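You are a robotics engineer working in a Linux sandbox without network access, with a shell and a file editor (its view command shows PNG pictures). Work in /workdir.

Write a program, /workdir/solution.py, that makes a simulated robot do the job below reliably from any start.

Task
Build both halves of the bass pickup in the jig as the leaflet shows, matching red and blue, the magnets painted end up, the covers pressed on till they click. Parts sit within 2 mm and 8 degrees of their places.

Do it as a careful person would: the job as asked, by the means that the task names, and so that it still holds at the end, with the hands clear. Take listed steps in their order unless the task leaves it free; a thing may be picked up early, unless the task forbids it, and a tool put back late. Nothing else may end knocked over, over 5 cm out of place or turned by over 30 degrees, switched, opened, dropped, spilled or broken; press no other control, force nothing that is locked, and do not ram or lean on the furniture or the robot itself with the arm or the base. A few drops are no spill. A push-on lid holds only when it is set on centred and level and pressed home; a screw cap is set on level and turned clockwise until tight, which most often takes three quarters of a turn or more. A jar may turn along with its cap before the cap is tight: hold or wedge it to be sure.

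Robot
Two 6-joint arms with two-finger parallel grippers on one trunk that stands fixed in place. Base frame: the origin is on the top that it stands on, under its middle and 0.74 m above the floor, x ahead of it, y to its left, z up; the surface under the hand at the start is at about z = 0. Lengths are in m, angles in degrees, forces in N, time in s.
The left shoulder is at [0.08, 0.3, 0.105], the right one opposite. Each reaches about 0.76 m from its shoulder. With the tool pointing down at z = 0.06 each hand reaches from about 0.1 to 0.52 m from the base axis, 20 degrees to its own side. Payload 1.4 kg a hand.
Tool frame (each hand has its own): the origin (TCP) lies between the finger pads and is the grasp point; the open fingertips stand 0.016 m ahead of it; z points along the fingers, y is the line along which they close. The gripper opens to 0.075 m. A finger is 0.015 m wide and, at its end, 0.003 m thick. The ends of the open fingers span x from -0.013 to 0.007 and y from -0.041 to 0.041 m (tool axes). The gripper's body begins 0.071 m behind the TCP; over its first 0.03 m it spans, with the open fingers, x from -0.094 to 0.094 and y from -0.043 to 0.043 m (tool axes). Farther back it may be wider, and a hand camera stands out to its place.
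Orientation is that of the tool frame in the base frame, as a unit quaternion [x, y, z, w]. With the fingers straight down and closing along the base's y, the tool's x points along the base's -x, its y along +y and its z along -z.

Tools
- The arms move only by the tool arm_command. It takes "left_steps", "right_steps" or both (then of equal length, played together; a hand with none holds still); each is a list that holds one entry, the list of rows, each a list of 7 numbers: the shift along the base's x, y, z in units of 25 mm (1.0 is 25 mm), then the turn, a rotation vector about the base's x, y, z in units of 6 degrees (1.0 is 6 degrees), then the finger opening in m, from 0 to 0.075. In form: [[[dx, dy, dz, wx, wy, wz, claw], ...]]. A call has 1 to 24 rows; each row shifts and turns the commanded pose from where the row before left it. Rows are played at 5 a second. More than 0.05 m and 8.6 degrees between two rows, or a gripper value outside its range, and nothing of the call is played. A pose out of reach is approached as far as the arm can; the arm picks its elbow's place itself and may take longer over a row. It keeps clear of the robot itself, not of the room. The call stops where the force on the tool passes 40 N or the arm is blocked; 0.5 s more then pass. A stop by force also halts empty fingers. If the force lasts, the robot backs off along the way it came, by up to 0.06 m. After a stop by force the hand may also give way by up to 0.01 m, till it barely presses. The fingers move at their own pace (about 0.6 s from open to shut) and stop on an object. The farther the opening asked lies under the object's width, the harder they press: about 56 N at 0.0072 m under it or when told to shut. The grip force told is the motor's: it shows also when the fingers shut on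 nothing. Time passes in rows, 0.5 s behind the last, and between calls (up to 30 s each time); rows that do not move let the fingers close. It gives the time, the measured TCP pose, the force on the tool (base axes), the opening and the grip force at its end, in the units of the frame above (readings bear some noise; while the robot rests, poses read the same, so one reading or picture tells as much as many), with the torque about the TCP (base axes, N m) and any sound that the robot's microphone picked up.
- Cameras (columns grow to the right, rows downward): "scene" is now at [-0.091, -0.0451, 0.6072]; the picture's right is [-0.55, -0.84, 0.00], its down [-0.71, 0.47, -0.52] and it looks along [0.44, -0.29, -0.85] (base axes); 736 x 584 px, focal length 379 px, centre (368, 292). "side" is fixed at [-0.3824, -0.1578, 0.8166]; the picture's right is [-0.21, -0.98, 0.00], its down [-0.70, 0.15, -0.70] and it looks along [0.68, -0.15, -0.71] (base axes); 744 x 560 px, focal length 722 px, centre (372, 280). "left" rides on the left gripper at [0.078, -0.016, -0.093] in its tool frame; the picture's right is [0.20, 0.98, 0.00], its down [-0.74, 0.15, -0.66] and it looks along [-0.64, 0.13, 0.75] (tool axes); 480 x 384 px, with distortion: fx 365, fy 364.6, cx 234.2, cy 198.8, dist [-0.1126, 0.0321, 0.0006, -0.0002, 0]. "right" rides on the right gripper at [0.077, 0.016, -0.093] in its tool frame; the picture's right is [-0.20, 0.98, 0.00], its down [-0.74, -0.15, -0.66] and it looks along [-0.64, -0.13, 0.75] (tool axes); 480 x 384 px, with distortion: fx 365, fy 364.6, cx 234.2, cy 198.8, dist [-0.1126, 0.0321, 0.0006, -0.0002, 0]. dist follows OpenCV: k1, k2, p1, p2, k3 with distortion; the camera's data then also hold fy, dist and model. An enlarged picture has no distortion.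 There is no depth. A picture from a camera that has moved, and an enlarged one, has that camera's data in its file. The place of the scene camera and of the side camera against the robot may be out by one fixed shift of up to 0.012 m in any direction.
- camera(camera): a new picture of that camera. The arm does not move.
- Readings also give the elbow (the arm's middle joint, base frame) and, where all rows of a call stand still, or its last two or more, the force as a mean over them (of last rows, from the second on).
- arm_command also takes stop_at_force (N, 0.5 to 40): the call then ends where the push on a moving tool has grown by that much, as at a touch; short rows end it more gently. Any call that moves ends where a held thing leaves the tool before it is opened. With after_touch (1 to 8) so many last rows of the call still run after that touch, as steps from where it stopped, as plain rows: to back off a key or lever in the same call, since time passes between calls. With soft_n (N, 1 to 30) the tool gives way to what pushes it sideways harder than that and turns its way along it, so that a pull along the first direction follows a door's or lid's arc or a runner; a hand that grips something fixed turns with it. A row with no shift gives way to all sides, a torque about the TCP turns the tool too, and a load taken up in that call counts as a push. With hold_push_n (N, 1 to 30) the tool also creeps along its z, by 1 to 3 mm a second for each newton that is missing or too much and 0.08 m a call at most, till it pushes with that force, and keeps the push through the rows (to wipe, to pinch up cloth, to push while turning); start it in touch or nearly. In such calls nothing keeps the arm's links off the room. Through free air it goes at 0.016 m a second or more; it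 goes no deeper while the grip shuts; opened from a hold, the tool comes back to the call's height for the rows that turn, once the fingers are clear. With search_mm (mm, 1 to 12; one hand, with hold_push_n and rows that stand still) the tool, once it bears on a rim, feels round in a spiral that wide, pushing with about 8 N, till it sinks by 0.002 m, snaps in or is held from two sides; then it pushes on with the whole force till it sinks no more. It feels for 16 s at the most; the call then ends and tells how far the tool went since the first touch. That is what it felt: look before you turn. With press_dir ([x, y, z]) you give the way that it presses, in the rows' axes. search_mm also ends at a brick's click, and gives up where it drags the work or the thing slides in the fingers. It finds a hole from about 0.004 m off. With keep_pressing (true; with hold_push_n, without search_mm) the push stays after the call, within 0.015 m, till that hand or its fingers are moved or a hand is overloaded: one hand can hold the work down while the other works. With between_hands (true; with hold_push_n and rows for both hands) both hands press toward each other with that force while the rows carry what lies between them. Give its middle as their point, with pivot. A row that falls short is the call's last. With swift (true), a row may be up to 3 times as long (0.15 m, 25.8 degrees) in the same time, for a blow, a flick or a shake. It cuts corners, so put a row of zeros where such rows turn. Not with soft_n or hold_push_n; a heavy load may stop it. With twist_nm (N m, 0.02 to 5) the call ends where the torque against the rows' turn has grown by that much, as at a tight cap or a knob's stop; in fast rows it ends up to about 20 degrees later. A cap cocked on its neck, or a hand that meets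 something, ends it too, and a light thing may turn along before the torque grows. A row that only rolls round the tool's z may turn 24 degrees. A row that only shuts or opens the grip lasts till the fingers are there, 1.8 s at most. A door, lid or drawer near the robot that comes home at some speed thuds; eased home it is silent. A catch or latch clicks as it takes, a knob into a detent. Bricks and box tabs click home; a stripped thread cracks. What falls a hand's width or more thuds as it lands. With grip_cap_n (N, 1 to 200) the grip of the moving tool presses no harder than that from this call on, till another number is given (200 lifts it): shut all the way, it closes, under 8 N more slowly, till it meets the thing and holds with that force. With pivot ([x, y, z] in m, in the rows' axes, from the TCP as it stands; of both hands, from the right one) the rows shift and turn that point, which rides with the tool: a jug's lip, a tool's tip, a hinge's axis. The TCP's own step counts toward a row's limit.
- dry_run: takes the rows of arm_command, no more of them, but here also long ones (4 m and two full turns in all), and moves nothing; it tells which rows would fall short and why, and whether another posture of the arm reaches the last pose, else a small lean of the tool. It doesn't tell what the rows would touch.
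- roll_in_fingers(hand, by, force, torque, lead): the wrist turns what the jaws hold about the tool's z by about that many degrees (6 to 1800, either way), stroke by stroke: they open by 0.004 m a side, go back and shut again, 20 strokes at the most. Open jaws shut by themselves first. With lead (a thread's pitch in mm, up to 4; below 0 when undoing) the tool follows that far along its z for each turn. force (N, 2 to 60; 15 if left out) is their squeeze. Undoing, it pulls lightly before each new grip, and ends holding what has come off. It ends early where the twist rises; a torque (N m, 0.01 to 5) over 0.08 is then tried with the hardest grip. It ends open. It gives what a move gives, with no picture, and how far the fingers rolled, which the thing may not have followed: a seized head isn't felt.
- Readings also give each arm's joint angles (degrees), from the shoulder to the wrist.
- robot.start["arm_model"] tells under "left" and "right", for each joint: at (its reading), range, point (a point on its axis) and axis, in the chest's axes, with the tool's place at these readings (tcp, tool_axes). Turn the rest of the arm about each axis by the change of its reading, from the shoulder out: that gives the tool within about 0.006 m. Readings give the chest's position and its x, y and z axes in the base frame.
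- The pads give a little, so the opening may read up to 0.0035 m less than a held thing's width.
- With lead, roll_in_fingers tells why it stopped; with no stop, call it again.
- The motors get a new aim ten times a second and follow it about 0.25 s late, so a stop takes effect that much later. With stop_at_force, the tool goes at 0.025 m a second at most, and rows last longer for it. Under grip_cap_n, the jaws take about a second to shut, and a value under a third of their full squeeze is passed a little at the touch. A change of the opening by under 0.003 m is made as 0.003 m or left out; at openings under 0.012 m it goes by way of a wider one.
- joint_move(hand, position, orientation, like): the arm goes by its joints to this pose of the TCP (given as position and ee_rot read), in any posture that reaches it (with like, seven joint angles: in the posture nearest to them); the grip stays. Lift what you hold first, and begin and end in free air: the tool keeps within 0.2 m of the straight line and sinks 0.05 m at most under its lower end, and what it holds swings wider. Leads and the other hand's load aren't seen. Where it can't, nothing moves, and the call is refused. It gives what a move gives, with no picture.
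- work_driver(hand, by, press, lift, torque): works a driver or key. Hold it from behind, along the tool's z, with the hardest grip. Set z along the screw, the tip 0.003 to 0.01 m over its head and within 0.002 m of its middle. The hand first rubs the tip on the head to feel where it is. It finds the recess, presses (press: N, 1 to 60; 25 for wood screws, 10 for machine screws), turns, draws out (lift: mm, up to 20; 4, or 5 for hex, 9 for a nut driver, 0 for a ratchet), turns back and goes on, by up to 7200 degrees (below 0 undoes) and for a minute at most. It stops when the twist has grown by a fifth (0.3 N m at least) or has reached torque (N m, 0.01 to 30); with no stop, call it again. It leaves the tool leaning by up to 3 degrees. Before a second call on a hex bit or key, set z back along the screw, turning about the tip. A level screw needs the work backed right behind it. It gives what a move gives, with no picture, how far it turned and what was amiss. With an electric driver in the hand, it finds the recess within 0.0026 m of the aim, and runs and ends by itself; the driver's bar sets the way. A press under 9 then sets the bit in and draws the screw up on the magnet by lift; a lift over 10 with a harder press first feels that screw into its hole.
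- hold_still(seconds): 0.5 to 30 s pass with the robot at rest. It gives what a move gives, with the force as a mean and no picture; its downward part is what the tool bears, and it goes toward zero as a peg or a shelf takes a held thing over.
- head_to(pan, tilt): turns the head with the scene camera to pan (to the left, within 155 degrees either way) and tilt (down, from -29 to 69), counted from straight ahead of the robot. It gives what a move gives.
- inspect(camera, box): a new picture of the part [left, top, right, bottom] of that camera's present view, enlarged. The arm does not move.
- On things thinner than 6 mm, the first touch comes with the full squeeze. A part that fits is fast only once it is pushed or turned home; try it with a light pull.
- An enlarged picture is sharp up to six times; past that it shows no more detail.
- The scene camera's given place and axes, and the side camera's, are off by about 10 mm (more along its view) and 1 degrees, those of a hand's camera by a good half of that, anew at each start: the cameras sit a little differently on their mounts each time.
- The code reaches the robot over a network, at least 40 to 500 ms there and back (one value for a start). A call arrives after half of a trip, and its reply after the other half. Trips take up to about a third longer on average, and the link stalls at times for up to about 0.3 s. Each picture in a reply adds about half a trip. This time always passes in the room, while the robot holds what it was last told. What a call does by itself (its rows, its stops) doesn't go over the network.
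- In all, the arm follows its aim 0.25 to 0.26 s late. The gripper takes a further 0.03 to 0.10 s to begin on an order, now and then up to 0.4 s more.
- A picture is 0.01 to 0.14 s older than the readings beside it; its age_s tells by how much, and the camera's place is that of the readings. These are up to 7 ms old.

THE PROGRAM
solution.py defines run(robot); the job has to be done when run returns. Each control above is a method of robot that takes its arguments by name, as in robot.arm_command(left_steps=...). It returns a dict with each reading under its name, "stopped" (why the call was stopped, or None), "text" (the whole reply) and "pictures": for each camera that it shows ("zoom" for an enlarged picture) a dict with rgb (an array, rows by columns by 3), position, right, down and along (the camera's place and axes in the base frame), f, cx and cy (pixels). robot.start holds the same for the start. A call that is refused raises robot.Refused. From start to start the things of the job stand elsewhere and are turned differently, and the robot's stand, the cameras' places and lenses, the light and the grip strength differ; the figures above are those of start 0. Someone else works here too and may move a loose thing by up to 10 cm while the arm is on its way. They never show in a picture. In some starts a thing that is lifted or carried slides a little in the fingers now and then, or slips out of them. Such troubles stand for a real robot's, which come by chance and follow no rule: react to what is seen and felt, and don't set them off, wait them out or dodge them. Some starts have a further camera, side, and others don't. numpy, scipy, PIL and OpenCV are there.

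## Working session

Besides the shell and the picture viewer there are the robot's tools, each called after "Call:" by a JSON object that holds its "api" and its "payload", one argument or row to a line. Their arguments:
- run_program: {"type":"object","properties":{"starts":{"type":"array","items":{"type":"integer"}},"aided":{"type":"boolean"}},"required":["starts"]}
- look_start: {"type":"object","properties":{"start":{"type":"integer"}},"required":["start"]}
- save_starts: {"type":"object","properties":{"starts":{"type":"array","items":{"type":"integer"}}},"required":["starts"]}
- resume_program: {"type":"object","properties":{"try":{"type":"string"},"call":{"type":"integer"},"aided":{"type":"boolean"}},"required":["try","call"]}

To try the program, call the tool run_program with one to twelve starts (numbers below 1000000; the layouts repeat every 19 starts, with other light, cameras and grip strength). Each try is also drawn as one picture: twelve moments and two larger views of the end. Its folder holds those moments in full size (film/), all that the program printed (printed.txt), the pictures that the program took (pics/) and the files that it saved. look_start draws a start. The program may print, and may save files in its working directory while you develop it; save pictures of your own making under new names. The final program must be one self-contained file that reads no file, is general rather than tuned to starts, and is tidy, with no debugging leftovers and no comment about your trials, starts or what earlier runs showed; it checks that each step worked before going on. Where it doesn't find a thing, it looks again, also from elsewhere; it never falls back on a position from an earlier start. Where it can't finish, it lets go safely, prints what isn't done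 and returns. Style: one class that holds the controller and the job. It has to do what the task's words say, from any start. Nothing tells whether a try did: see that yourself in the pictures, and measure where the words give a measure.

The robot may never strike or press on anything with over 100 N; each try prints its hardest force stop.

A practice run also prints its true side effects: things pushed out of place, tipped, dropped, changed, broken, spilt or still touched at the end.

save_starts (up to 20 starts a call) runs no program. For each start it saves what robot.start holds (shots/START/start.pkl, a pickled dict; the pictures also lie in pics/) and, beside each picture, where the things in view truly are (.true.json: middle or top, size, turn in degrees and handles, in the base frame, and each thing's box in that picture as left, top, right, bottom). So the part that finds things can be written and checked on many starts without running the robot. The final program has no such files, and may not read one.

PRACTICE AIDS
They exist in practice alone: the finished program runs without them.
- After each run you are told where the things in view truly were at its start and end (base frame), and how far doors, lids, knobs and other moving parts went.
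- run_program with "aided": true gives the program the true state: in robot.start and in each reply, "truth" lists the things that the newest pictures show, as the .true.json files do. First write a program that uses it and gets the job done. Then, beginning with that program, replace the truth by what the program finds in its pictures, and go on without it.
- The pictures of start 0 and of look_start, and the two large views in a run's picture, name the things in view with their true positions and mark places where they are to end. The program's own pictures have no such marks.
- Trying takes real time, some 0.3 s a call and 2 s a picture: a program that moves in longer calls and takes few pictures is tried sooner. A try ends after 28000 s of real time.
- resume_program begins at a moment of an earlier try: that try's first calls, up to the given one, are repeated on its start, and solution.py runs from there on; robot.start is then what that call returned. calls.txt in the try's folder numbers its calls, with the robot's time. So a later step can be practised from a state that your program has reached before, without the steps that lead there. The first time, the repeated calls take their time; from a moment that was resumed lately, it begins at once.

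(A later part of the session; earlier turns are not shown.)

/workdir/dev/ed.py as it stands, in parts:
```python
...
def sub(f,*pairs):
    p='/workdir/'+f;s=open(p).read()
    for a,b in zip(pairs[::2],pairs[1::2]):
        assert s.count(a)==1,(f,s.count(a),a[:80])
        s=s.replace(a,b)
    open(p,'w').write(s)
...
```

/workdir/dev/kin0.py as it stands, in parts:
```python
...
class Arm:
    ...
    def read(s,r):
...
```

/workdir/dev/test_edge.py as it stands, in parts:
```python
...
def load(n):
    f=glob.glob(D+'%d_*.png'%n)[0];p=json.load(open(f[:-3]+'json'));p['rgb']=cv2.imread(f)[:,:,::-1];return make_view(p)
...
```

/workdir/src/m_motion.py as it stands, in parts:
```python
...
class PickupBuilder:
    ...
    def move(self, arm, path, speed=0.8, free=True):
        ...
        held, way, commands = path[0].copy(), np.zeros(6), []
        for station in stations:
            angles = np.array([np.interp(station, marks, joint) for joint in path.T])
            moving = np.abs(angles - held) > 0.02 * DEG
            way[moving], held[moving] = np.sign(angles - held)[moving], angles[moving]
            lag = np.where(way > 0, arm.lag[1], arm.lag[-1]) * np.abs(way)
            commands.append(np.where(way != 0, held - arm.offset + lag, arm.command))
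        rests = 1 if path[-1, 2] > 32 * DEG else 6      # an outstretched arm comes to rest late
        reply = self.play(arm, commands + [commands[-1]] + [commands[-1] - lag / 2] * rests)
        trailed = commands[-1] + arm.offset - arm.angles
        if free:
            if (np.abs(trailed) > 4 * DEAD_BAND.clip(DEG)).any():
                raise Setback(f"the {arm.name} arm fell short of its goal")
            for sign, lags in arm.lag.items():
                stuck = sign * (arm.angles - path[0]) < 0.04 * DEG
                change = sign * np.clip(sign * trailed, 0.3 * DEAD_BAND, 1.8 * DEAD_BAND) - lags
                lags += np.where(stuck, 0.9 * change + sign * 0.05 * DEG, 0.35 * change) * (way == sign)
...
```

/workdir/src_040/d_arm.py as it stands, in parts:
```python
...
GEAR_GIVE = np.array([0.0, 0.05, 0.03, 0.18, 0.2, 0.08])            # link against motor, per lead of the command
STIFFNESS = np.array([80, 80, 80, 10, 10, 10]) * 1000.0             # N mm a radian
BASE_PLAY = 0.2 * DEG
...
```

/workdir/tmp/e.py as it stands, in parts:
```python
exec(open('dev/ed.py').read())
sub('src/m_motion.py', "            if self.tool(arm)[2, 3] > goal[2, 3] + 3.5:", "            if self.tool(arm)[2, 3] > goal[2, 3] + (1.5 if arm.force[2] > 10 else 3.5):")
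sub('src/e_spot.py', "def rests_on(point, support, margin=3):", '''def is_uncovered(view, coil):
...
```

```bash
cd /workdir && cat src/p_job.py src/z_run.py
```

```text
    # ------------------------------------------------------------ handling parts

    def hover(self, thing, seat):
        """Brings an open hand over a thing, and returns the plan for taking it, or None."""
        for leeway in (1.0, 0.4):
            refused = []
            for plan in self.plans(thing, seat, self.arms):
                if not any(other.arm is plan.arm and apart(other.tool, plan.tool) < 3 for other in refused):
                    self.engage(plan.arm)
                    plan.arm.opening, plan.leeway = float(plan.opening), leeway
                    if self.travel(plan.arm, thing.pose @ plan.tool, CARRY_HEIGHT, leeway):
                        return plan
                    refused.append(plan)
        return None

    def aim(self, thing, seat):
        """Hovers over a thing till the plan for it still holds after a look from near, and returns that plan."""
        for looks, needed in enumerate(np.linspace(0.5, -SQUEEZE, 5)):
            plan = self.hover(thing, seat)
            if plan is None and not looks:      # from afar it may seem more hemmed in than it is
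                plan = self.hover(make_thing(thing.kind, thing.colour, raised(thing.pose, 25)), seat)
            if plan is None:
                self.give_up_on(thing, "is out of the hands' reach")
            arm, planned = plan.arm, thing.pose @ plan.tool
            self.note(self.look(arm), self.fingers(arm))
            self.relocate(arm, thing, 5)
            tool = thing.pose @ plan.tool
            if (thing.kind == plan.kind and apart(planned, tool) < 50
                    and self.room_for(plan, thing, self.obstacles(arm, thing), 40) > needed
                    and self.first_refused(arm, postures_round(posture_for(arm, tool), plan.leeway)) is None):
                return plan
        raise Setback(f"there is no sure way to take the {thing.kind}")

    def pick(self, thing, seat):
        """Takes a loose thing and lifts it."""
        thing.tries += 1
        if thing.tries > 4:
            self.give_up_on(thing, "could not be grasped")
        plan = self.aim(thing, seat)
        arm, planned = plan.arm, thing.pose @ plan.tool
        self.shunned.append(planned)
        self.settle(arm, withdrawn(planned, 15), 3)
        self.relocate(arm, thing, 2)
        if thing.kind != plan.kind or apart(planned, thing.pose @ plan.tool) > 40:
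            raise Setback(f"the {thing.kind} lies otherwise than it seemed")
        self.settle(arm, raised(thing.pose @ plan.tool, 3 * (thing.kind == "fallen magnet")))
        if thing.kind == "fallen magnet":       # so low that the fingertips have to feel for what it lies on
            self.set_fingers(arm, plan.width + 8)
            self.touch_down(arm, 4)
            thing.pose[2, 3] = (self.tool(arm) @ plan.hold)[2, 3] + TIP_HEIGHTS[thing.kind]
        self.set_fingers(arm, 0, grip_cap_n=GRIP)
        if not -4 < arm.gap - plan.width < 1.5:
            raise Setback(f"the fingers missed the {thing.kind}")
        self.forget(thing)
        self.shunned.pop()
        thing.tries = 0
        miss = coordinates(inv(self.tool(arm)) @ thing.pose @ inv(plan.hold))
        arm.load, arm.hold = thing, pose(*miss * (1, 0, 1, 0, 1, 0)) @ plan.hold      # the pads centre and square it
        if plan.use == "stand up":
            thing.kind, arm.hold = "magnet", arm.hold @ FALLEN
        self.rise(arm, CARRY_HEIGHT)
        return plan

    def let_go(self, arm):
        arm.load = None
        self.set_fingers(arm, min(arm.gap + 12, 75))
        self.rise(arm, max(30, 80 - self.tool(arm)[2, 3]))

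    def put_down(self, arm, seat):
        """Sets the load down where it can be taken well."""
        self.measure_hold(arm)
        for goal in islice(self.free_spots(arm, seat), 20):
            if not self.travel(arm, goal @ inv(arm.hold), CARRY_HEIGHT):
                continue
            self.measure_hold(arm)
            self.note(self.look(arm), self.fingers(arm) + [grown(body_of(arm.load), 3)])
            if self.room_for_load(arm, goal) > 2:
                self.settle(arm, raised(goal, 5) @ inv(arm.hold), 1.5)
                self.touch_down(arm)
                arm.load.pose = levelled(self.tool(arm) @ arm.hold, 0)
                self.loose.append(arm.load)
                self.let_go(arm)
                return
        raise Setback(f"there is no room to set the {arm.load.kind} down")

    def riders(self, thing):
        """The loose magnets that rest on a thing."""
        return [other for other in self.loose if "magnet" in other.kind and thing.kind in FLOORS
                and rests_on(other.pose[:3, 3], thing, 0)]

    def clear(self, thing):
        """Takes the magnets that rest on a thing off to the table."""
        for rider in self.riders(thing):
            self.put_down(self.pick(rider, None).arm, None)

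    def fetch(self, seat):
        """Gets a part for the seat into the builder's hand, held so that it can go in."""
        def bother(thing):
            return norm(thing.pose[:2, 3] - seat_pose(seat, self.jig)[:2, 3]) + 2000 * max(0, 1.45 - thing.trust)

        for _ in range(6):
            if not self.stock(sort_of(seat)):
                self.search(sort_of(seat))
            thing = min(self.stock(sort_of(seat)), key=bother)
            self.clear(thing)
            plan = self.pick(thing, seat)
            if plan.direct:
                return
            self.put_down(plan.arm, seat)
        raise Setback(f"the {seat.kind} could not be taken in a way that fits the jig")

    def insert(self, seat):
        """Guides the builder's load into its seat, measuring both in the same pictures, and lets go of it."""
        arm, load, depth = self.builder, self.builder.load, ENTRY_DEPTHS[seat.kind]
        goal, jig = self.approach(seat, arm.hold, self.tall_obstacles(arm)), self.jig
        if goal is None or not self.travel(arm, goal @ inv(arm.hold), max(depth + 22, CARRY_HEIGHT - goal[2, 3])):
            raise Setback(f"the {seat.kind} can't be brought to the jig as it is held")
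        seat.visited = True

        def miss():
            load.pose = self.tool(arm) @ arm.hold
            return coordinates(inv(goal) @ load.pose)

        def measure(thorough=False):
            nonlocal goal, jig
            view = self.look(arm, apply(jig, (*NESTS[seat.half], 28)), 130 if thorough else 110)
            if (thorough or seat.kind != "magnet") and not self.measure_hold(arm, None if thorough else view):
                raise Setback(f"the {seat.kind} is not to be made out in the fingers")
            miss()
            jig = self.measure_jig(arm, view, jig, load, thorough)
            if seat.kind == "magnet":
                self.measure_seated(view, jig, seat.base, self.fingers(arm) + [body_of(load)])
            goal = turned_like(seat.kind, seat_pose(seat, jig), load.pose)
            return miss()

        for failures, side in enumerate(side_steps(seat.rounds)):
            measure(thorough=True)
            for _ in range(3):
                self.straight(arm, raised(goal, depth + 3.5) @ inv(arm.hold), 0.3)
                if abs(miss()[2] - depth - 3.5) < 2 and np.abs(miss()[3:]).max() < 1.2 * DEG:
                    break
            for _ in range(4 if failures else 2):
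                measure()
                if not self.trim(arm, arm.hold, raised(goal, depth) @ pose(*side), (np.inf, 0.35, 0.35, 0.35)):
                    break
            self.nudge(arm, self.tool(arm) @ arm.hold, raised(goal, depth - 3.5), (0, np.inf, np.inf, np.inf),
                       speed=0.06, free=False)
            if miss()[2] < depth - 1 or norm(miss()[:2] - side) < 1.2:
                self.straight(arm, raised(goal, 3 if seat.kind == "magnet" else -3) @ inv(arm.hold), 0.15, free=False)
            left = measure()
            if left[2] < SEATED[seat.kind] and norm(left[:2]) < 2.5 and norm(left[3:5]) < 4 * DEG:
                self.let_go(arm)
                return
            if seat.kind == "magnet":       # it stands on the coil, which tells its distance from the camera
                load.pose[:3, 3] = at_height((self.tool(arm) @ arm.mount)[:3, 3], load.pose[:3, 3], goal[2, 3] + depth)
                arm.hold = inv(self.tool(arm)) @ load.pose
            self.rise(arm, depth + 8 - miss()[2])
        seat.rounds += 1
        raise Setback(f"the {seat.kind} would not go in")

    def revisit(self, seat):
        """Brings the builder's empty hand back over a seat."""
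        arm = self.builder
        self.engage(arm)
        arm.opening = 42.0
        for tilt in (0, 10, 18):
            hold = inv(pose(z=20, ry=-tilt * DEG) @ pose(z=FINGERTIP) @ DOWN)
            goal = self.approach(seat, hold, self.tall_obstacles(arm))
            if goal is not None and self.travel(arm, goal @ inv(hold), 25):
                return
        raise Setback("the hand can't be brought over the jig")

    def seated_part(self, seat):
        """The part that the hand's camera shows in the seat, or None. One that lies askew counts as loose."""
        arm, part = self.builder, make_thing(seat.kind, seat.colour, seat_pose(seat, np.eye(4)))
        for thing in self.stock(sort_of(seat)):
            if norm((thing.pose - self.jig @ part.pose)[:2, 3]) < SIZES[seat.kind][1]:
                self.forget(thing)
        if seat.kind == "cover" and self.clicks > seat.clicks:
            return part
        view = self.look(arm, apply(self.jig, (*NESTS[seat.half], 28)), 120)
        jig = self.measure_jig(arm, view, self.jig, make_thing(seat.kind, None, self.jig @ part.pose), True)
        if seat.kind == "cover" and is_uncovered(view, make_thing("coil", seat.half, jig @ seat.base.pose)):
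            return None
        if seat.kind == "magnet":
            coil = self.measure_seated(view, jig, seat.base, self.fingers(arm) + [body_of(part, jig)])
            if coil.share > 0.7 and len(metal_on(view, coil, self.fingers(arm))) > METAL_AREA:
                self.note(view, self.fingers(arm), sort_of(seat))
                self.outdated = not self.riders(make_thing("coil", None, coil.pose))
                raise Setback("a magnet lies on the coil")
            mouth = raised(seat_pose(seat, jig), SIZES["coil"][2])
            return part if hole_is_empty(view, mouth, self.fingers(arm)) is False else None
        level = self.measure_seated(view, jig, part, self.fingers(arm))
        blockers = self.fingers(arm) + bracket_bodies(jig) + [body_of(other, jig) for other in self.built]
        free = fit_thing(view, make_thing(seat.kind, seat.colour, level.pose), (2, 3, 3, 2), 1.5, blockers)
        proud = apply(inv(level.pose), corners_of(make_thing(seat.kind, None, free.pose)))[::2, 2].max()
        if (free.share > max(0.6, level.share + 0.08) and free.merit > 1.2 * level.merit
                and proud > SEATED[seat.kind] + 0.6):
            self.loose.append(make_thing(seat.kind, seat.colour, free.pose))
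            return None
        return part if level.share > 0.55 or (free.share > 0.65 and apart(level.pose, free.pose) < 8) else None

    def press(self, seat, place):
        """Presses with both fingertips on a cover, at that place along it, until it clicks or the force is high."""
        arm, hold = self.builder, inv(pose(place + 1, 0, SIZES["cover"][2] + FINGERTIP) @ DOWN)
        goal = turned_like("cover", seat_pose(seat, self.jig), self.tool(arm) @ hold)
        arm.opening = 16.0
        self.settle(arm, raised(goal, 14) @ inv(hold), 2)
        view = self.look(arm, goal[:3, 3], 110)
        jig = self.measure_jig(arm, view, self.jig, make_thing("cover", None, raised(goal, 1)), True)
        goal = turned_like("cover", seat_pose(seat, jig), goal)
        self.settle(arm, raised(goal, 6) @ inv(hold))
        self.nudge(arm, self.tool(arm), goal @ inv(hold), 0.5, speed=0.08, free=False)
        rest, lead = arm.command, -jacobian(arm, links(arm, arm.angles), apply(goal, (place, 0, 0)))[2] / STIFFNESS
        for push in range(4, 45, 4):
            self.play(arm, [rest + lead * force for force in (push - 2, push, push, push)])
            if self.clicks > seat.clicks or arm.force[2] > 33:
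                break
        self.play(arm, [rest + lead * force for force in np.linspace(push, 0, 6)])
        self.rise(arm, 30)

    def recover(self):
        """Brings the arms back to a known state, empty or with the load lifted."""
        for arm in self.arms:
            if is_parked(arm):
                continue
            self.regain(arm)
            if arm.opening == 0 and (arm.load is None or arm.gap < 3):
                arm.load, self.outdated = None, self.outdated or arm.load is not None
                self.set_fingers(arm, min(arm.gap + 12, 75))
            if self.tool(arm)[2, 3] < 75:
                self.rise(arm, 85 - self.tool(arm)[2, 3])

    def persist(self, step, *arguments, attempts=25):
        """Does a step, and begins it anew after each setback."""
        for attempt in range(attempts):
            try:
                if attempt:
                    self.recover()
                return step(*arguments)
            except (Setback, self.robot.Refused) as setback:
                print(f"Setback: {setback}")
        raise Failure("there were too many setbacks")

    # ------------------------------------------------------------ the job

    def prepare(self):
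        self.search()
        self.builder = min(self.arms, key=lambda arm: norm(arm.points[0, :2] - self.jig[:2, 3]))
        self.calibrate(self.builder)
        if not self.builder.sightings:
            raise Setback("the hand's camera does not show the jig")

    def unload(self, seat=None):
        for arm in self.arms:
            if arm.load is not None:
                self.put_down(arm, seat if seat and sort_of(arm.load) == sort_of(seat) else None)

    def fill(self, seat):
        """Puts a part into the seat, going on from wherever a setback has left that, and returns the part."""
        sort, part, still_held = sort_of(seat), None, self.builder.load is not None
        self.unload(seat)
        seat.visited = seat.visited and not still_held
        if self.outdated:
            self.dropped.add(sort)
            self.search(sort)
            self.outdated = False
        if seat.kind == "magnet":
            self.clear(make_thing("coil", None, self.jig @ seat.base.pose))
        if seat.visited or (seat.kind == "magnet" and sort in self.dropped and self.lacks(sort)):
            self.revisit(seat)
            part, seat.visited = self.seated_part(seat), False
        if part is None:
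            self.fetch(seat)
            self.insert(seat)
            part = self.seated_part(seat)
        if part is not None and seat.kind == "cover":
            for place in (0, 8, -8):
                if self.clicks == seat.clicks:
                    self.press(seat, place)
            if self.clicks == seat.clicks:
                seat.visited = False
                self.loose.append(make_thing("cover", None, raised(self.jig @ part.pose, 1)))
                raise Setback("the cover did not click")
        if part is None:
            self.outdated = self.lacks(sort)
            raise Setback(f"the {seat.kind} is not in its place")
        return part

    def install(self, kind, colour, half, base, offset):
        """Puts one part into its seat, at that offset from the base part or the jig."""
        seat = SimpleNamespace(kind=kind, colour=colour, half=half, base=base, offset=offset,
                               visited=False, rounds=0, clicks=self.clicks)
        self.built.append(self.persist(self.fill, seat))
        if list(map(sort_of, self.built)).count((kind, colour)) == SORTS[kind, colour][1]:
            for lookalike in self.stock((kind, colour)):
                self.forget(lookalike)
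        return self.built[-1]

    def build(self):
        """The leaflet's steps, in its order."""
        self.persist(self.prepare)
        plates = {half: self.install("plate", None, half, None, pose(*NESTS[half], JIG_TOP)) for half in NESTS}
        coils = {half: self.install("coil", half, half, plates[half], pose(z=PLATE_FLOOR)) for half in NESTS}
        for half in NESTS:
            for x in HOLES:
                self.install("magnet", half, half, coils[half], pose(x))
        for half in NESTS:
            self.install("cover", None, half, coils[half], pose(z=SIZES["plate"][2] - PLATE_FLOOR))

    def stand_down(self):
        """Sets down what is still held, if need be right under the hand, and takes the hands clear."""
        try:
            self.unload()
        except Setback:
            self.recover()
        for arm in self.arms:
            if arm.load is not None:
                self.touch_down(arm, 50)
                self.let_go(arm)
            self.park(arm)

    def run(self):
        try:
            self.build()
        except Failure as failure:
            built = [part.kind for part in self.built]
            missing = [f"{count - built.count(kind)} {kind}(s)" for kind, count in PART_COUNTS.items()
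                       if built.count(kind) < count]
            print(f"Not done, because {failure}. Still to go in: {', '.join(missing)}.")
            with suppress(Setback, self.robot.Refused):
                self.recover()
        try:
            self.persist(self.stand_down, attempts=3)
        except Failure:
            print("The hands could not be taken clear.")


def run(robot):
    PickupBuilder(robot).run()
```

```bash
cd /workdir && grep -n -A8 "def gear_play" src/d_arm.py; cat dev/hooks.py; cat dev/ed.py; ls runs | tail -22; python3 dev/flop.py '041_*'
```

```text
103:def gear_play(lead):
104-    """How far the links trail the motors while the commands lead these by so much."""
105-    play = GEAR_GIVE * np.clip(lead, -2 * DEAD_BAND, 2 * DEAD_BAND)
106-    play[0] = BASE_PLAY * np.tanh(lead[0] / (0.15 * DEG))
107-    return play
108-
109-
110-def posture_for(arm, goal):
111-    """The elbow-up joint angles that put the tool at the goal, or None."""


import pickle, time, traceback, sys
np.set_printoptions(precision=1,suppress=True,linewidth=200)
U=np.array([1,1,1,1/DEG,1/DEG,1/DEG])
_fit_edges,_fit_around=fit_edges,fit_around
QUIT=False;VERB=False;T0=time.time();LIMIT=3000
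DEV=SimpleNamespace(depth=0,shares=[],me=None)
def _rec(view,model,f,blockers,guess):
    DEV.shares.append(f.share)
    if hasattr(view,'shot'):
        eye=view.pose[:3,3];P=apply(f.pose,model(apply(inv(f.pose),eye))[:,:3])
        view.shot['fits'].append(dict(pose=f.pose,guess=guess,share=f.share,px=project(view,apply(inv(view.pose),P[~hidden(P,blockers,eye)])).astype(np.float32)))
def fit_edges(view,model,guess,spread,reaches,blockers=(),anchor=None):
    f=_fit_edges(view,model,guess,spread,reaches,blockers,anchor)
    if not DEV.depth: _rec(view,model,f,blockers,guess)
    return f
def fit_around(view,model,guess,spread,reaches,blockers=(),*a,**k):
    DEV.depth+=1;f=_fit_around(view,model,guess,spread,reaches,blockers,*a,**k);DEV.depth-=1
    if not DEV.depth: _rec(view,model,f,blockers,guess)
    return f
_fit_thing=fit_thing
def fit_thing(view,thing,spread,doubt,blockers,*a,**k):
    DEV.depth+=1;f=_fit_thing(view,thing,spread,doubt,blockers,*a,**k);DEV.depth-=1
    _rec(view,edges_of(thing),f,blockers,thing.pose);DEV.thing=f.share,coordinates(inv(thing.pose)@f.pose)*U;return f
class Spy:
    def __init__(s,r): s.r=r;s.start=r.start if r.start.get('t',9)<1 else pickle.load(open('/workdir/shots/%d/start.pkl'%START,'rb'));s.Refused=r.Refused;s.n=0;s.t=0;s.truth=None
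    def __getattr__(s,name):
        def call(**k):
            if time.time()-T0>LIMIT: raise RuntimeError('dev time limit')
            s.n+=1;r=getattr(s.r,name)(**k);s.t=r.get('t',s.t)
            if r.get('pictures') and 'truth' in r: s.truth=r['truth']['things'] if isinstance(r['truth'],dict) else r['truth']
            if name in('arm_command','joint_move','hold_still'):
                for l in r['text'].split('\n'):
                    if not l.startswith(('t:','left_','right_','chest','head pan','left joints allow','right joints allow','stops so far')): DEV.me.log('TEXT',l[:300])
            if name=='dry_run' and 'fall short' in r['text']: DEV.me.log('DRY',r['text'][:160].replace('\n','|').replace(' would fall short',''))
            return r
        return call
class Dev(PickupBuilder):
    shift=0
    def __init__(s,robot):
        DEV.me=s;s.shots=[];s.moves=[];s.states={};super().__init__(Spy(robot))
    def log(s,*a): print('%d/%.0f'%(s.robot.n,s.robot.t),*a)
    def tr(s,kind,p):
        L=[t for t in s.robot.truth or [] if t['name'].endswith(kind.split()[-1])]
        if not L: return ''
        t=min(L,key=lambda t:norm(np.array(t['centre'])*1000-p-s.shift));return 'true %s %s %s'%([round(x*1000) for x in (*t['centre'][:2],t['foot_top_z'][0],t['centre'][2]-t['size'][2]/2)],t['yaw'],t['tilt'])
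    def look(s,arm,point=None,span=None):
        v=super().look(arm,point,span);tags=[f.name for f in traceback.extract_stack()[-6:-1] if f.name not in('look_at',)]
        v.shot=dict(n=s.robot.n,t=s.robot.t,tag=' '.join(dict.fromkeys(tags[-3:])),cam=v.pose,tool=s.tool(arm),gap=arm.gap,fits=[],truth=s.robot.truth,fingers=s.fingers(arm),load=arm.load and (arm.load.kind,arm.load.colour));s.shots.append(v.shot);return v
    def search(s,w=None):
        s.log('SEARCH');super().search(w)
    def note(s,*a):
        k=len(s.loose);super().note(*a)
        if s.loose[k:]: s.log(' found',' '.join('%s%s(%.0f,%.0f,%.0f|%.1f)'%((t.colour or '_')[0],t.kind[:3],*t.pose[:3,3],t.trust) for t in s.loose[k:]))
    def sight_jig(s,arm):
        super().sight_jig(arm);s.log(' cal',arm.name,len(arm.sightings),'%.2f'%arm.mount_share,arm.offset/DEG,arm.shift,arm.mount[:3,3])
    def hover(s,thing,seat):
        p=super().hover(thing,seat)
        if p is None: return s.log(' NO PLAN',thing.kind,thing.pose[:3,3],'%.2f'%thing.trust)
        G=inv(p.hold)@DOWN;s.log(' hover',thing.kind,thing.pose[:3,3],p.arm.name,'direct' if p.direct else p.use.upper(),'tilt %.0f'%(lean(thing.pose@G)/DEG),'open',p.opening,'cost %.0f'%p.cost,'q',(p.arm.angles/DEG).round());return p
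    def relocate(s,arm,thing,doubt):
        T=thing.pose
        try:
            super().relocate(arm,thing,doubt)
            if thing.kind=='coil' and s.robot.truth: s.shift=min((np.array(t['centre'])*1000-thing.pose[:3,3] for t in s.robot.truth),key=norm)*[1,1,0]
        finally: s.log('  reloc',*['%.2f'%f['share'] for f in s.shots[-1]['fits'][::max(1,len(s.shots[-1]['fits'])-1)]],coordinates(inv(T)@thing.pose)*U,thing.kind[:3],'z %.1f'%thing.pose[2,3],s.tr(thing.kind,T[:3,3]))
    def measure_hold(s,arm,view=None,*a,**k):
        H=arm.hold
        try: return super().measure_hold(arm,view,*a,**k)
        finally:
            s.hs=DEV.shares[-1]
            if view is None: s.log('  hold %.2f'%s.hs,np.r_[arm.hold[:3,3]-H[:3,3],coordinates(arm.hold@inv(H))[3:]/DEG],'gap %.1f'%arm.gap)
    def measure_jig(s,arm,view,jig,new,thorough=False):
        J=super().measure_jig(arm,view,jig,new,thorough)
        if arm.load is not None:
            g=turned_like(new.kind,seat_pose(s.seat,J),new.pose);s.log('   m %.2f %.2f'%(s.hs,DEV.shares[-1]),coordinates(inv(g)@new.pose)*U,'F',arm.force,s.tr(new.kind,new.pose[:3,3]+[0,0,8]))
        return J
    def insert(s,seat):
        s.seat=seat;return super().insert(seat)
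    def seated_part(s,seat,*a):
        p=None
        try: p=super().seated_part(seat,*a);return p
        finally: s.log('  CHECK',*(['%.2f'%f['share'] for f in s.shots[-1]['fits']]),'' if seat.kind=='magnet' else DEV.thing[1],p and coordinates(inv(seat_pose(seat,np.eye(4)))@p.pose)*U,s.tr(seat.kind,seat_pose(seat,s.jig)[:3,3]))
    def put_down(s,arm,seat):
        super().put_down(arm,seat);s.log(' put down',s.loose[-1].pose[:3,3])
    def play(s,arm,c,**k):
        if s.drop:
            rows=s.rows(arm,c);i=min(int(s.drop*(len(rows)-3)),21);s.drop=None;rows=rows[:i+3]
            for r,_ in rows[i:]: r[6]=(arm.gap+9)/1000
            r=s.robot.arm_command(**{arm.name+'_steps':[[r for r,_ in rows]]});arm.command=rows[-1][1];s.take_reading(r)
            L,arm.load=arm.load,None;s.set_fingers(arm,0);arm.load=L;raise Setback('TEST drop row %d at %s'%(i,(inv(s.jig)@s.tool(arm))[:3,3]))
        r=super().play(arm,c,**k);s.moves and s.moves[-1]['plays'].append((c,arm.motors))
        if sys._getframe(1).f_code.co_name=='press': s.log('   press F',arm.force,s.tool(arm)[:3,3],'lean %.1f'%(lean(s.tool(arm)@DOWN)/DEG),'lead',(arm.command-arm.motors)/DEG)
        return r
    def nudge(s,arm,*a,**k):
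        q=arm.angles;s.want=None;r=super().nudge(arm,*a,**k)
        if r and VERB: s.log('      n',*('%s'%(x[FINE_JOINTS]/DEG).round(2).tolist() for x in(s.want-q,arm.angles-q,arm.lag[1],arm.lag[-1])))
        return r
    def move(s,arm,path,*a,**k):
        s.want=path and path[-1];m=dict(n=s.robot.n,by=[f.name for f in traceback.extract_stack()[-7:-1]],arm=arm.name,q0=arm.angles,c0=arm.command,path=path,lag={k:v.copy() for k,v in arm.lag.items()},offset=arm.offset,plays=[]);s.moves.append(m)
        try: return super().move(arm,path,*a,**k)
        finally:
            m['q1']=arm.angles
            if path:
                m['err']=e=s.tool(arm)[:3,3]-tool_pose(arm,path[-1])[:3,3]
                if norm(e)>7: s.log('    off',e,m['by'][-1])
    def install(s,kind,colour,half,*a):
        if s.pre: return s.pre.pop(0)
        s.log('INSTALL',kind,half);return super().install(kind,colour,half,*a)
    def travel(s,arm,tool,height=0.,*a):
        k=len(s.built)
        if s.robot.r.start.get('t',9)<1 and START>=DROPS and START<1000 and arm.load is not None and k not in s.tested and (k in(4+START%4,8+START//4%4) or k==[0,1,2,3,12,13][START%6]):
            s.tested.add(k);s.drop=RNG.uniform(.8 if 3<k<12 else .4,1)
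        return super().travel(arm,tool,height,*a)
    drop=None
    tested=set()
    pre=()
    def work(s):
        now=s.robot.r.start
        if now.get('t',9)>1:
            k={1915:7,946:12,959:13,961:0,965:13}[START];now=s.robot.hold_still(seconds=1)
            for arm in s.arms: arm.command=motor_angles(arm,now)
            for arm in s.arms: s.regain(arm);s.set_fingers(arm,75)
            N=lambda h,x,z:pose(*NESTS[h],JIG_TOP+z)@pose(x)
            s.built=([make_thing('plate',None,N(h,0,0)) for h in NESTS]+[make_thing('coil',h,N(h,0,3)) for h in NESTS]+[make_thing('magnet',h,N(h,x,3)) for h in NESTS for x in HOLES]+[make_thing('cover',None,N(h,0,8)) for h in NESTS])[:k]
            s.pre=list(s.built);s.persist(s.prepare);s.prepare=lambda:None;s.outdated=True
            s.loose=[t for t in s.loose if t.trust>1.4]
        return s.run()
    def peek(s,arm,what):
        if 0: s.look(arm);s.log('PEEK',what,s.tool(arm)[:3,3],s.tr('cover' if s.built else 'plate',s.tool(arm)[:3,3]))
    def set_fingers(s,arm,*a,**k):
        s.peek(arm,'before');r=super().set_fingers(arm,*a,**k);s.peek(arm,'fingers');return r
    def rise(s,arm,*a,**k):
        super().rise(arm,*a,**k);s.peek(arm,'risen')
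    def recover(s):
        if s.robot.r.start.get('t',9)>1 and QUIT: raise RuntimeError('dev stop')
        super().recover()
    def touch_down(s,arm,*a):
        s.peek(arm,'touch')
        z=s.tool(arm)[2,3];n=s.robot.n;super().touch_down(arm,*a);s.log('  touch %d steps %.1f'%(s.robot.n-n,s.tool(arm)[2,3]-z),'F',arm.force,'lean %.0f'%(lean(s.tool(arm)@DOWN)/DEG),'load %.1f'%(lean(s.tool(arm)@arm.hold)/DEG) if arm.load else '')
import os
RNG=np.random.default_rng();DROPS=900;START=int(re.search(r"start(\d+)",os.getcwd()+"start0")[1])
def run(robot):
    e=Dev(robot);t=time.time()
    try: getattr(e,'work',e.build)()
    except Exception: print(traceback.format_exc())
    e.log('END built',len(e.built),'real %.0f cpu %.0f'%(time.time()-t,time.process_time()))
    pickle.dump(e.moves,open('moves.pkl','wb'));pickle.dump(e.shots,open('shots.pkl','wb'));print(' '*3000)
import sys
def sub(f,*pairs):
    p='/workdir/'+f;s=open(p).read()
    for a,b in zip(pairs[::2],pairs[1::2]):
        assert s.count(a)==1,(f,s.count(a),a[:80])
        s=s.replace(a,b)
    open(p,'w').write(s)
def fn(f,name,new):
    """replace the whole function or method"""
    import re
    p='/workdir/'+f;L=open(p).read().split('\n')
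    I=[i for i,l in enumerate(L) if re.match(r'(    )?def %s\('%name,l)];assert len(I)==1,(f,name,I)
    i=I[0];ind=len(L[i])-len(L[i].lstrip());j=i+1
    while j<len(L) and (not L[j].strip() or len(L[j])-len(L[j].lstrip())>ind): j+=1
    while not L[j-1].strip(): j-=1
    new=new.strip('\n')
    if not new:
        while j<len(L)-1 and not L[j].strip(): j+=1
    open(p,'w').write('\n'.join(L[:i]+(new.split('\n') if new else [])+L[j:]))
037_start1929
039_start1915
040_start1922
040_start1923
040_start1924
040_start1926
040_start1930
040_start1931
040_start1932
040_start1933
040_start1934
040_start1935
040_start1936
040_start1937
041_start969
041_start973
041_start974
041_start976
041_start981
041_start984
041_start986
041_start987
041_start969 6 true sd 0.024 motor sd 0.040 model err sd 0.032 true/motor 0.41
041_start973 33 true sd 0.362 motor sd 0.094 model err sd 0.190 true/motor 3.80
041_start974 34 true sd 0.246 motor sd 0.068 model err sd 0.134 true/motor 3.45
041_start976 5 true sd 0.029 motor sd 0.034 model err sd 0.055 true/motor 0.06
041_start981 8 true sd 0.152 motor sd 0.046 model err sd 0.072 true/motor 2.88
041_start984 6 true sd 0.104 motor sd 0.044 model err sd 0.055 true/motor 1.82
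041_start986 56 true sd 0.212 motor sd 0.058 model err sd 0.104 true/motor 3.49
041_start987 6 true sd 0.045 motor sd 0.049 model err sd 0.054 true/motor 0.48
0 43 true sd 0.350 motor sd 0.080 model err sd 0.182 true/motor 4.30
0.08 50 true sd 0.244 motor sd 0.071 model err sd 0.123 true/motor 3.37
0.16 34 true sd 0.145 motor sd 0.051 model err sd 0.082 true/motor 2.67
0.24 27 true sd 0.117 motor sd 0.060 model err sd 0.069 true/motor 1.64
```

```bash
cd /workdir && cat > dev/lead0.py <<'E'
import pickle,numpy as np,glob,sys
D=180/np.pi;A=[]
for d in sorted(sum((glob.glob('runs/'+p) for p in sys.argv[1:]),[])):
    M=[m for m in pickle.load(open(d+'/moves.pkl','rb')) if m['plays']];r=[];L=[]
    for a,b in zip(M,M[1:]):
        if a['arm']!=b['arm'] or b['n']-a['n']>3: continue
        c=b['plays'][-1][0][-1]
        if abs(c[0]-b['c0'][0])<1e-9:
            l0=(b['c0']-a['plays'][-1][1])[0]*D;l1=(c-b['plays'][-1][1])[0]*D;r.append((abs(l0),np.sign(l0)*(l0-l1)))
        elif 'insert' in b['by']: L.append(abs(c-b['plays'][-1][1])[0]*D)
    r=np.array(r);A.append(r);print(d[5:],'lag',(M[-5]['lag'][1][0]*D).round(2),(M[-5]['lag'][-1][0]*D).round(2),'lead after move',np.percentile(L,[10,50,90]).round(2),'still',len(r),r.mean(0).round(3))
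A=np.vstack(A)
for lo,hi in((0,.08),(.08,.16),(.16,.24),(.24,.32),(.32,.4),(.4,1)):
    r=A[(A[:,0]>=lo)&(A[:,0]<hi)];print(lo,len(r),'creep mean %.3f sd %.3f'%(r[:,1].mean(),r[:,1].std()))
E
python3 dev/lead0.py '041_*'
```

```text
041_start969 lag 0.6 -0.77 lead after move [0.07 0.23 0.34] still 180 [0.186 0.004]
041_start973 lag 0.24 -0.92 lead after move [0.03 0.14 0.3 ] still 354 [0.125 0.012]
041_start974 lag 0.64 -0.58 lead after move [0.03 0.16 0.33] still 375 [0.164 0.009]
041_start976 lag 0.91 -0.74 lead after move [0.07 0.2  0.37] still 190 [0.178 0.014]
041_start981 lag 0.35 -0.79 lead after move [0.06 0.16 0.31] still 214 [0.174 0.009]
041_start984 lag 0.6 -0.64 lead after move [0.06 0.15 0.31] still 113 [0.18 0.  ]
041_start986 lag 0.75 -0.5 lead after move [0.03 0.15 0.28] still 498 [0.147 0.011]
041_start987 lag 0.83 -0.51 lead after move [0.08 0.18 0.34] still 240 [0.171 0.008]
0 534 creep mean -0.003 sd 0.069
0.08 641 creep mean 0.002 sd 0.063
0.16 541 creep mean 0.012 sd 0.064
0.24 289 creep mean 0.020 sd 0.073
0.32 124 creep mean 0.046 sd 0.074
0.4 35 creep mean 0.070 sd 0.070
```

```bash
cd /workdir && cp -r src src_041 && python3 - <<'E'
exec(open('dev/ed.py').read())
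sub('src/d_arm.py','''STIFFNESS = ''','''EASING = np.array([0.2, 0.5, 0.5, 0.5, 0.5, 0.5])                   # share of that lead that is dropped at rest
STIFFNESS = ''')
sub('src/m_motion.py','commands[-1] - lag / 2]','commands[-1] - lag * EASING]')
sub('dev/hooks.py','DROPS=900','DROPS=2000')
E
sh dev/mk.sh
```

```text
2055 solution.py
```

Call:
{"api": "run_program", "payload": {
  "starts": [973,974,986,981],
  "aided": true
}}

```text
start 973: the program ran to its end; ended at 1076 s after 662 calls; force stops 0; side effects: none; picture: runs/042_start973/film.png
truly, at the start (base frame, m): base plate middle [0.626, 0.249, 0.004], turned 6.0 degrees; red coil middle [0.521, 0.173, 0.007], turned 56.0 degrees; red magnet middle [0.342, 0.339, 0.009], turned 136.0 degrees; red magnet middle [0.396, 0.236, 0.015], turned -133.0 degrees; red magnet middle [0.373, 0.212, 0.015], turned -133.0 degrees; red magnet middle [0.179, 0.285, 0.009], turned 104.0 degrees; base plate middle [0.399, 0.062, 0.004], turned -18.0 degrees; blue coil middle [0.142, 0.144, 0.007], turned -3.0 degrees; blue magnet middle [0.11, 0.086, 0.009], turned -157.0 degrees; blue magnet middle [0.232, -0.089, 0.015], turned -163.0 degrees; blue magnet middle [0.199, -0.099, 0.015], turned -163.0 degrees; blue magnet middle [-0.056, 0.057, 0.009], turned -155.0 degrees; pickup cover middle [0.331, -0.034, 0.006], turned 176.0 degrees; pickup cover middle [0.236, 0.249, 0.006], turned -7.0 degrees; magnet holder middle [0.385, 0.224, 0.006], turned -133.0 degrees; magnet holder middle [0.216, -0.094, 0.006], turned -163.0 degrees
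truly, at the end (base frame, m): base plate middle [0.225, 0.033, 0.022], turned -135.0 degrees; red coil middle [0.293, 0.101, 0.028], turned -135.0 degrees; red magnet middle [0.281, 0.089, 0.03], turned -1.0 degrees; red magnet middle [0.297, 0.105, 0.03], turned -90.0 degrees; red magnet middle [0.305, 0.113, 0.03], turned -90.0 degrees; red magnet middle [0.289, 0.097, 0.03], turned -28.0 degrees; base plate middle [0.293, 0.101, 0.022], turned 45.0 degrees; blue coil middle [0.225, 0.033, 0.028], turned -135.0 degrees; blue magnet middle [0.237, 0.045, 0.03], turned 65.0 degrees; blue magnet middle [0.229, 0.037, 0.03], turned -119.0 degrees; blue magnet middle [0.22, 0.029, 0.03], turned -120.0 degrees; blue magnet middle [0.212, 0.021, 0.03], turned -58.0 degrees; pickup cover middle [0.293, 0.101, 0.032], turned 44.0 degrees; pickup cover middle [0.225, 0.033, 0.032], turned -135.0 degrees; magnet holder middle [0.385, 0.224, 0.006], turned -134.0 degrees; magnet holder middle [0.215, -0.094, 0.006], turned -163.0 degrees

start 974: the program ran to its end; ended at 903 s after 523 calls; force stops 0; side effects: none; picture: runs/042_start974/film.png
truly, at the start (base frame, m): base plate middle [0.307, -0.011, 0.004], turned 131.0 degrees; red coil middle [0.273, 0.243, 0.007], turned 87.0 degrees; red magnet middle [0.431, 0.386, 0.009], turned -127.0 degrees; red magnet middle [0.509, 0.249, 0.009], turned -152.0 degrees; red magnet middle [0.463, 0.221, 0.009], turned -73.0 degrees; red magnet middle [0.255, 0.059, 0.009], turned 151.0 degrees; base plate middle [0.214, 0.176, 0.004], turned 2.0 degrees; blue coil middle [0.102, 0.114, 0.007], turned 78.0 degrees; blue magnet middle [0.26, 0.019, 0.009], turned -21.0 degrees; blue magnet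 middle [0.162, -0.05, 0.015], turned -119.0 degrees; blue magnet middle [0.146, -0.08, 0.015], turned -119.0 degrees; blue magnet middle [0.049, 0.069, 0.009], turned 54.0 degrees; pickup cover middle [0.433, 0.116, 0.006], turned -177.0 degrees; pickup cover middle [0.24, -0.129, 0.006], turned -58.0 degrees; magnet holder middle [0.45, 0.32, 0.006], turned -135.0 degrees; magnet holder middle [0.154, -0.065, 0.006], turned -119.0 degrees
truly, at the end (base frame, m): base plate middle [0.295, 0.103, 0.022], turned -135.0 degrees; red coil middle [0.364, 0.172, 0.028], turned -135.0 degrees; red magnet middle [0.352, 0.16, 0.03], turned -92.0 degrees; red magnet middle [0.359, 0.168, 0.03], turned -108.0 degrees; red magnet middle [0.376, 0.185, 0.03], turned 151.0 degrees; red magnet middle [0.368, 0.176, 0.03], turned -162.0 degrees; base plate middle [0.363, 0.172, 0.022], turned 45.0 degrees; blue coil middle [0.294, 0.103, 0.028], turned -135.0 degrees; blue magnet middle [0.306, 0.115, 0.03], turned 30.0 degrees; blue magnet middle [0.298, 0.107, 0.03], turned -73.0 degrees; blue magnet middle [0.29, 0.099, 0.03], turned -73.0 degrees; blue magnet middle [0.282, 0.091, 0.03], turned -79.0 degrees; pickup cover middle [0.363, 0.172, 0.032], turned -135.0 degrees; pickup cover middle [0.295, 0.103, 0.032], turned 45.0 degrees; magnet holder middle [0.45, 0.32, 0.006], turned -135.0 degrees; magnet holder middle [0.154, -0.064, 0.006], turned -119.0 degrees

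start 986: the program ran to its end; ended at 1992 s after 1645 calls; force stops 0; side effects: pu cover blue is still touched; picture: runs/042_start986/film.png
truly, at the start (base frame, m): base plate middle [0.543, 0.326, 0.004], turned 32.0 degrees; red coil middle [0.379, 0.39, 0.007], turned -39.0 degrees; red magnet middle [0.568, 0.271, 0.009], turned -75.0 degrees; red magnet middle [0.505, 0.124, 0.009], turned 54.0 degrees; red magnet middle [0.419, 0.13, 0.009], turned 101.0 degrees; base plate middle [0.164, -0.089, 0.004], turned -94.0 degrees; blue coil middle [0.082, 0.08, 0.007], turned 166.0 degrees; blue magnet middle [0.221, 0.055, 0.009], turned -37.0 degrees; blue magnet middle [0.164, 0.19, 0.015], turned -129.0 degrees; blue magnet middle [0.142, 0.164, 0.015], turned -129.0 degrees; blue magnet middle [0.04, -0.102, 0.009], turned 64.0 degrees; pickup cover middle [0.497, 0.182, 0.006], turned -147.0 degrees; pickup cover middle [0.37, 0.012, 0.006], turned -110.0 degrees; magnet holder middle [0.45, 0.32, 0.006], turned -135.0 degrees; pickup leaflet middle [0.509, -0.094, 0.133], turned -129.0 degrees; magnet holder middle [0.153, 0.177, 0.006], turned -129.0 degrees
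truly, at the end (base frame, m): base plate middle [0.363, 0.171, 0.022], turned 45.0 degrees; red coil middle [0.363, 0.17, 0.028], turned 45.0 degrees; red magnet middle [0.351, 0.158, 0.03], turned -2.0 degrees; red magnet middle [0.359, 0.166, 0.03], turned -30.0 degrees; red magnet middle [0.368, 0.174, 0.03], turned -90.0 degrees; red magnet middle [0.376, 0.182, 0.03], turned 150.0 degrees; base plate middle [0.296, 0.104, 0.022], turned 45.0 degrees; blue coil middle [0.296, 0.104, 0.028], turned -135.0 degrees; blue magnet middle [0.308, 0.116, 0.03], turned 4.0 degrees; blue magnet middle [0.3, 0.108, 0.03], turned -89.0 degrees; blue magnet middle [0.292, 0.1, 0.03], turned 107.0 degrees; blue magnet middle [0.283, 0.092, 0.03], turned -70.0 degrees; pickup cover middle [0.18, 0.024, 0.006], turned 113.0 degrees; pickup cover middle [0.364, 0.172, 0.045], turned 45.0 degrees; magnet holder middle [0.45, 0.32, 0.006], turned -135.0 degrees; magnet holder middle [0.152, 0.178, 0.006], turned -129.0 degrees

start 981: the program ran to its end; ended at 804 s after 545 calls; force stops 0; side effects: none; picture: runs/042_start981/film.png
truly, at the start (base frame, m): base plate middle [0.532, 0.334, 0.004], turned 148.0 degrees; red coil middle [0.55, 0.195, 0.007], turned -25.0 degrees; red magnet middle [0.491, 0.45, 0.009], turned 128.0 degrees; red magnet middle [0.338, 0.39, 0.015], turned -133.0 degrees; red magnet middle [0.417, 0.275, 0.009], turned 45.0 degrees; red magnet middle [0.477, 0.185, 0.009], turned 147.0 degrees; base plate middle [0.063, 0.125, 0.004], turned -98.0 degrees; blue coil middle [0.039, -0.132, 0.007], turned 106.0 degrees; blue magnet middle [0.342, 0.058, 0.009], turned 131.0 degrees; blue magnet middle [0.201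, 0.012, 0.015], turned -170.0 degrees; blue magnet middle [0.085, -0.022, 0.009], turned 150.0 degrees; blue magnet middle [0.096, 0.041, 0.009], turned -81.0 degrees; pickup cover middle [0.394, 0.014, 0.006], turned 134.0 degrees; pickup cover middle [0.295, -0.038, 0.006], turned 128.0 degrees; magnet holder middle [0.326, 0.378, 0.006], turned -133.0 degrees; magnet holder middle [0.185, 0.009, 0.006], turned -170.0 degrees
truly, at the end (base frame, m): base plate middle [0.363, 0.172, 0.022], turned -135.0 degrees; red coil middle [0.364, 0.172, 0.028], turned 45.0 degrees; red magnet middle [0.351, 0.16, 0.03], turned 0.0 degrees; red magnet middle [0.359, 0.168, 0.03], turned 90.0 degrees; red magnet middle [0.376, 0.185, 0.03], turned -93.0 degrees; red magnet middle [0.368, 0.176, 0.03], turned -170.0 degrees; base plate middle [0.295, 0.103, 0.022], turned 45.0 degrees; blue coil middle [0.295, 0.104, 0.028], turned -135.0 degrees; blue magnet middle [0.307, 0.116, 0.03], turned 180.0 degrees; blue magnet middle [0.3, 0.108, 0.03], turned -120.0 degrees; blue magnet middle [0.283, 0.092, 0.03], turned 12.0 degrees; blue magnet middle [0.291, 0.1, 0.03], turned -32.0 degrees; pickup cover middle [0.363, 0.172, 0.032], turned -135.0 degrees; pickup cover middle [0.295, 0.103, 0.032], turned -135.0 degrees; magnet holder middle [0.326, 0.377, 0.006], turned -133.0 degrees
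```

```bash
cd /workdir; python3 dev/flop.py '042_*'; python3 dev/lead0.py '042_*'; grep -c Setback runs/042_*/printed.txt; grep -n "Setback\|INSTALL\|Error" runs/042_start986/printed.txt | cut -c1-140
```

```text
042_start973 6 true sd 0.150 motor sd 0.073 model err sd 0.097 true/motor 1.27
042_start974 5 true sd 0.154 motor sd 0.073 model err sd 0.061 true/motor 1.95
042_start981 7 true sd 0.127 motor sd 0.065 model err sd 0.046 true/motor 1.80
042_start986 90 true sd 0.096 motor sd 0.062 model err sd 0.042 true/motor 1.31
0 3 true sd 0.199 motor sd 0.047 model err sd 0.097 true/motor 4.43
0.08 8 true sd 0.167 motor sd 0.056 model err sd 0.074 true/motor 2.91
0.16 32 true sd 0.092 motor sd 0.047 model err sd 0.043 true/motor 1.59
0.24 65 true sd 0.089 motor sd 0.072 model err sd 0.036 true/motor 1.13
042_start973 lag 0.85 -0.26 lead after move [0.1  0.3  0.48] still 184 [0.239 0.017]
042_start974 lag 0.38 -0.86 lead after move [0.09 0.24 0.41] still 151 [0.238 0.016]
042_start981 lag 0.57 -0.73 lead after move [0.14 0.31 0.44] still 165 [0.283 0.017]
042_start986 lag 0.69 -0.62 lead after move [0.06 0.31 0.48] still 699 [0.266 0.017]
0 122 creep mean 0.008 sd 0.065
0.08 145 creep mean 0.002 sd 0.065
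0.16 268 creep mean 0.003 sd 0.055
0.24 277 creep mean 0.018 sd 0.050
0.32 224 creep mean 0.022 sd 0.053
0.4 163 creep mean 0.050 sd 0.069
runs/042_start973/printed.txt:4
runs/042_start974/printed.txt:1
runs/042_start981/printed.txt:1
runs/042_start986/printed.txt:11
7:27/38 INSTALL plate red
18:59/81 INSTALL plate blue
28:93/129 INSTALL coil red
38:120/167 INSTALL coil blue
48:152/209 INSTALL magnet red
58:184/253 INSTALL magnet red
67:210/292 INSTALL magnet red
77:246/337 INSTALL magnet red
87:280/381 INSTALL magnet blue
97:310/424 INSTALL magnet blue
112:358/485 INSTALL magnet blue
122:396/541 INSTALL magnet blue
132:434/594 INSTALL cover red
178:Setback: the cover would not go in
217:Setback: the cover would not go in
259:Setback: the cover would not go in
296:Setback: the cover would not go in
337:Setback: the cover would not go in
379:Setback: the cover would not go in
421:Setback: the cover would not go in
461:Setback: the cover would not go in
501:Setback: the cover would not go in
538:Setback: the cover would not go in
579:Setback: the cover would not go in
610:    s.log('INSTALL',kind,half);return super().install(kind,colour,half,*a)
645:    if time.time()-T0>LIMIT: raise RuntimeError('dev time limit')
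647:RuntimeError: dev time limit
```

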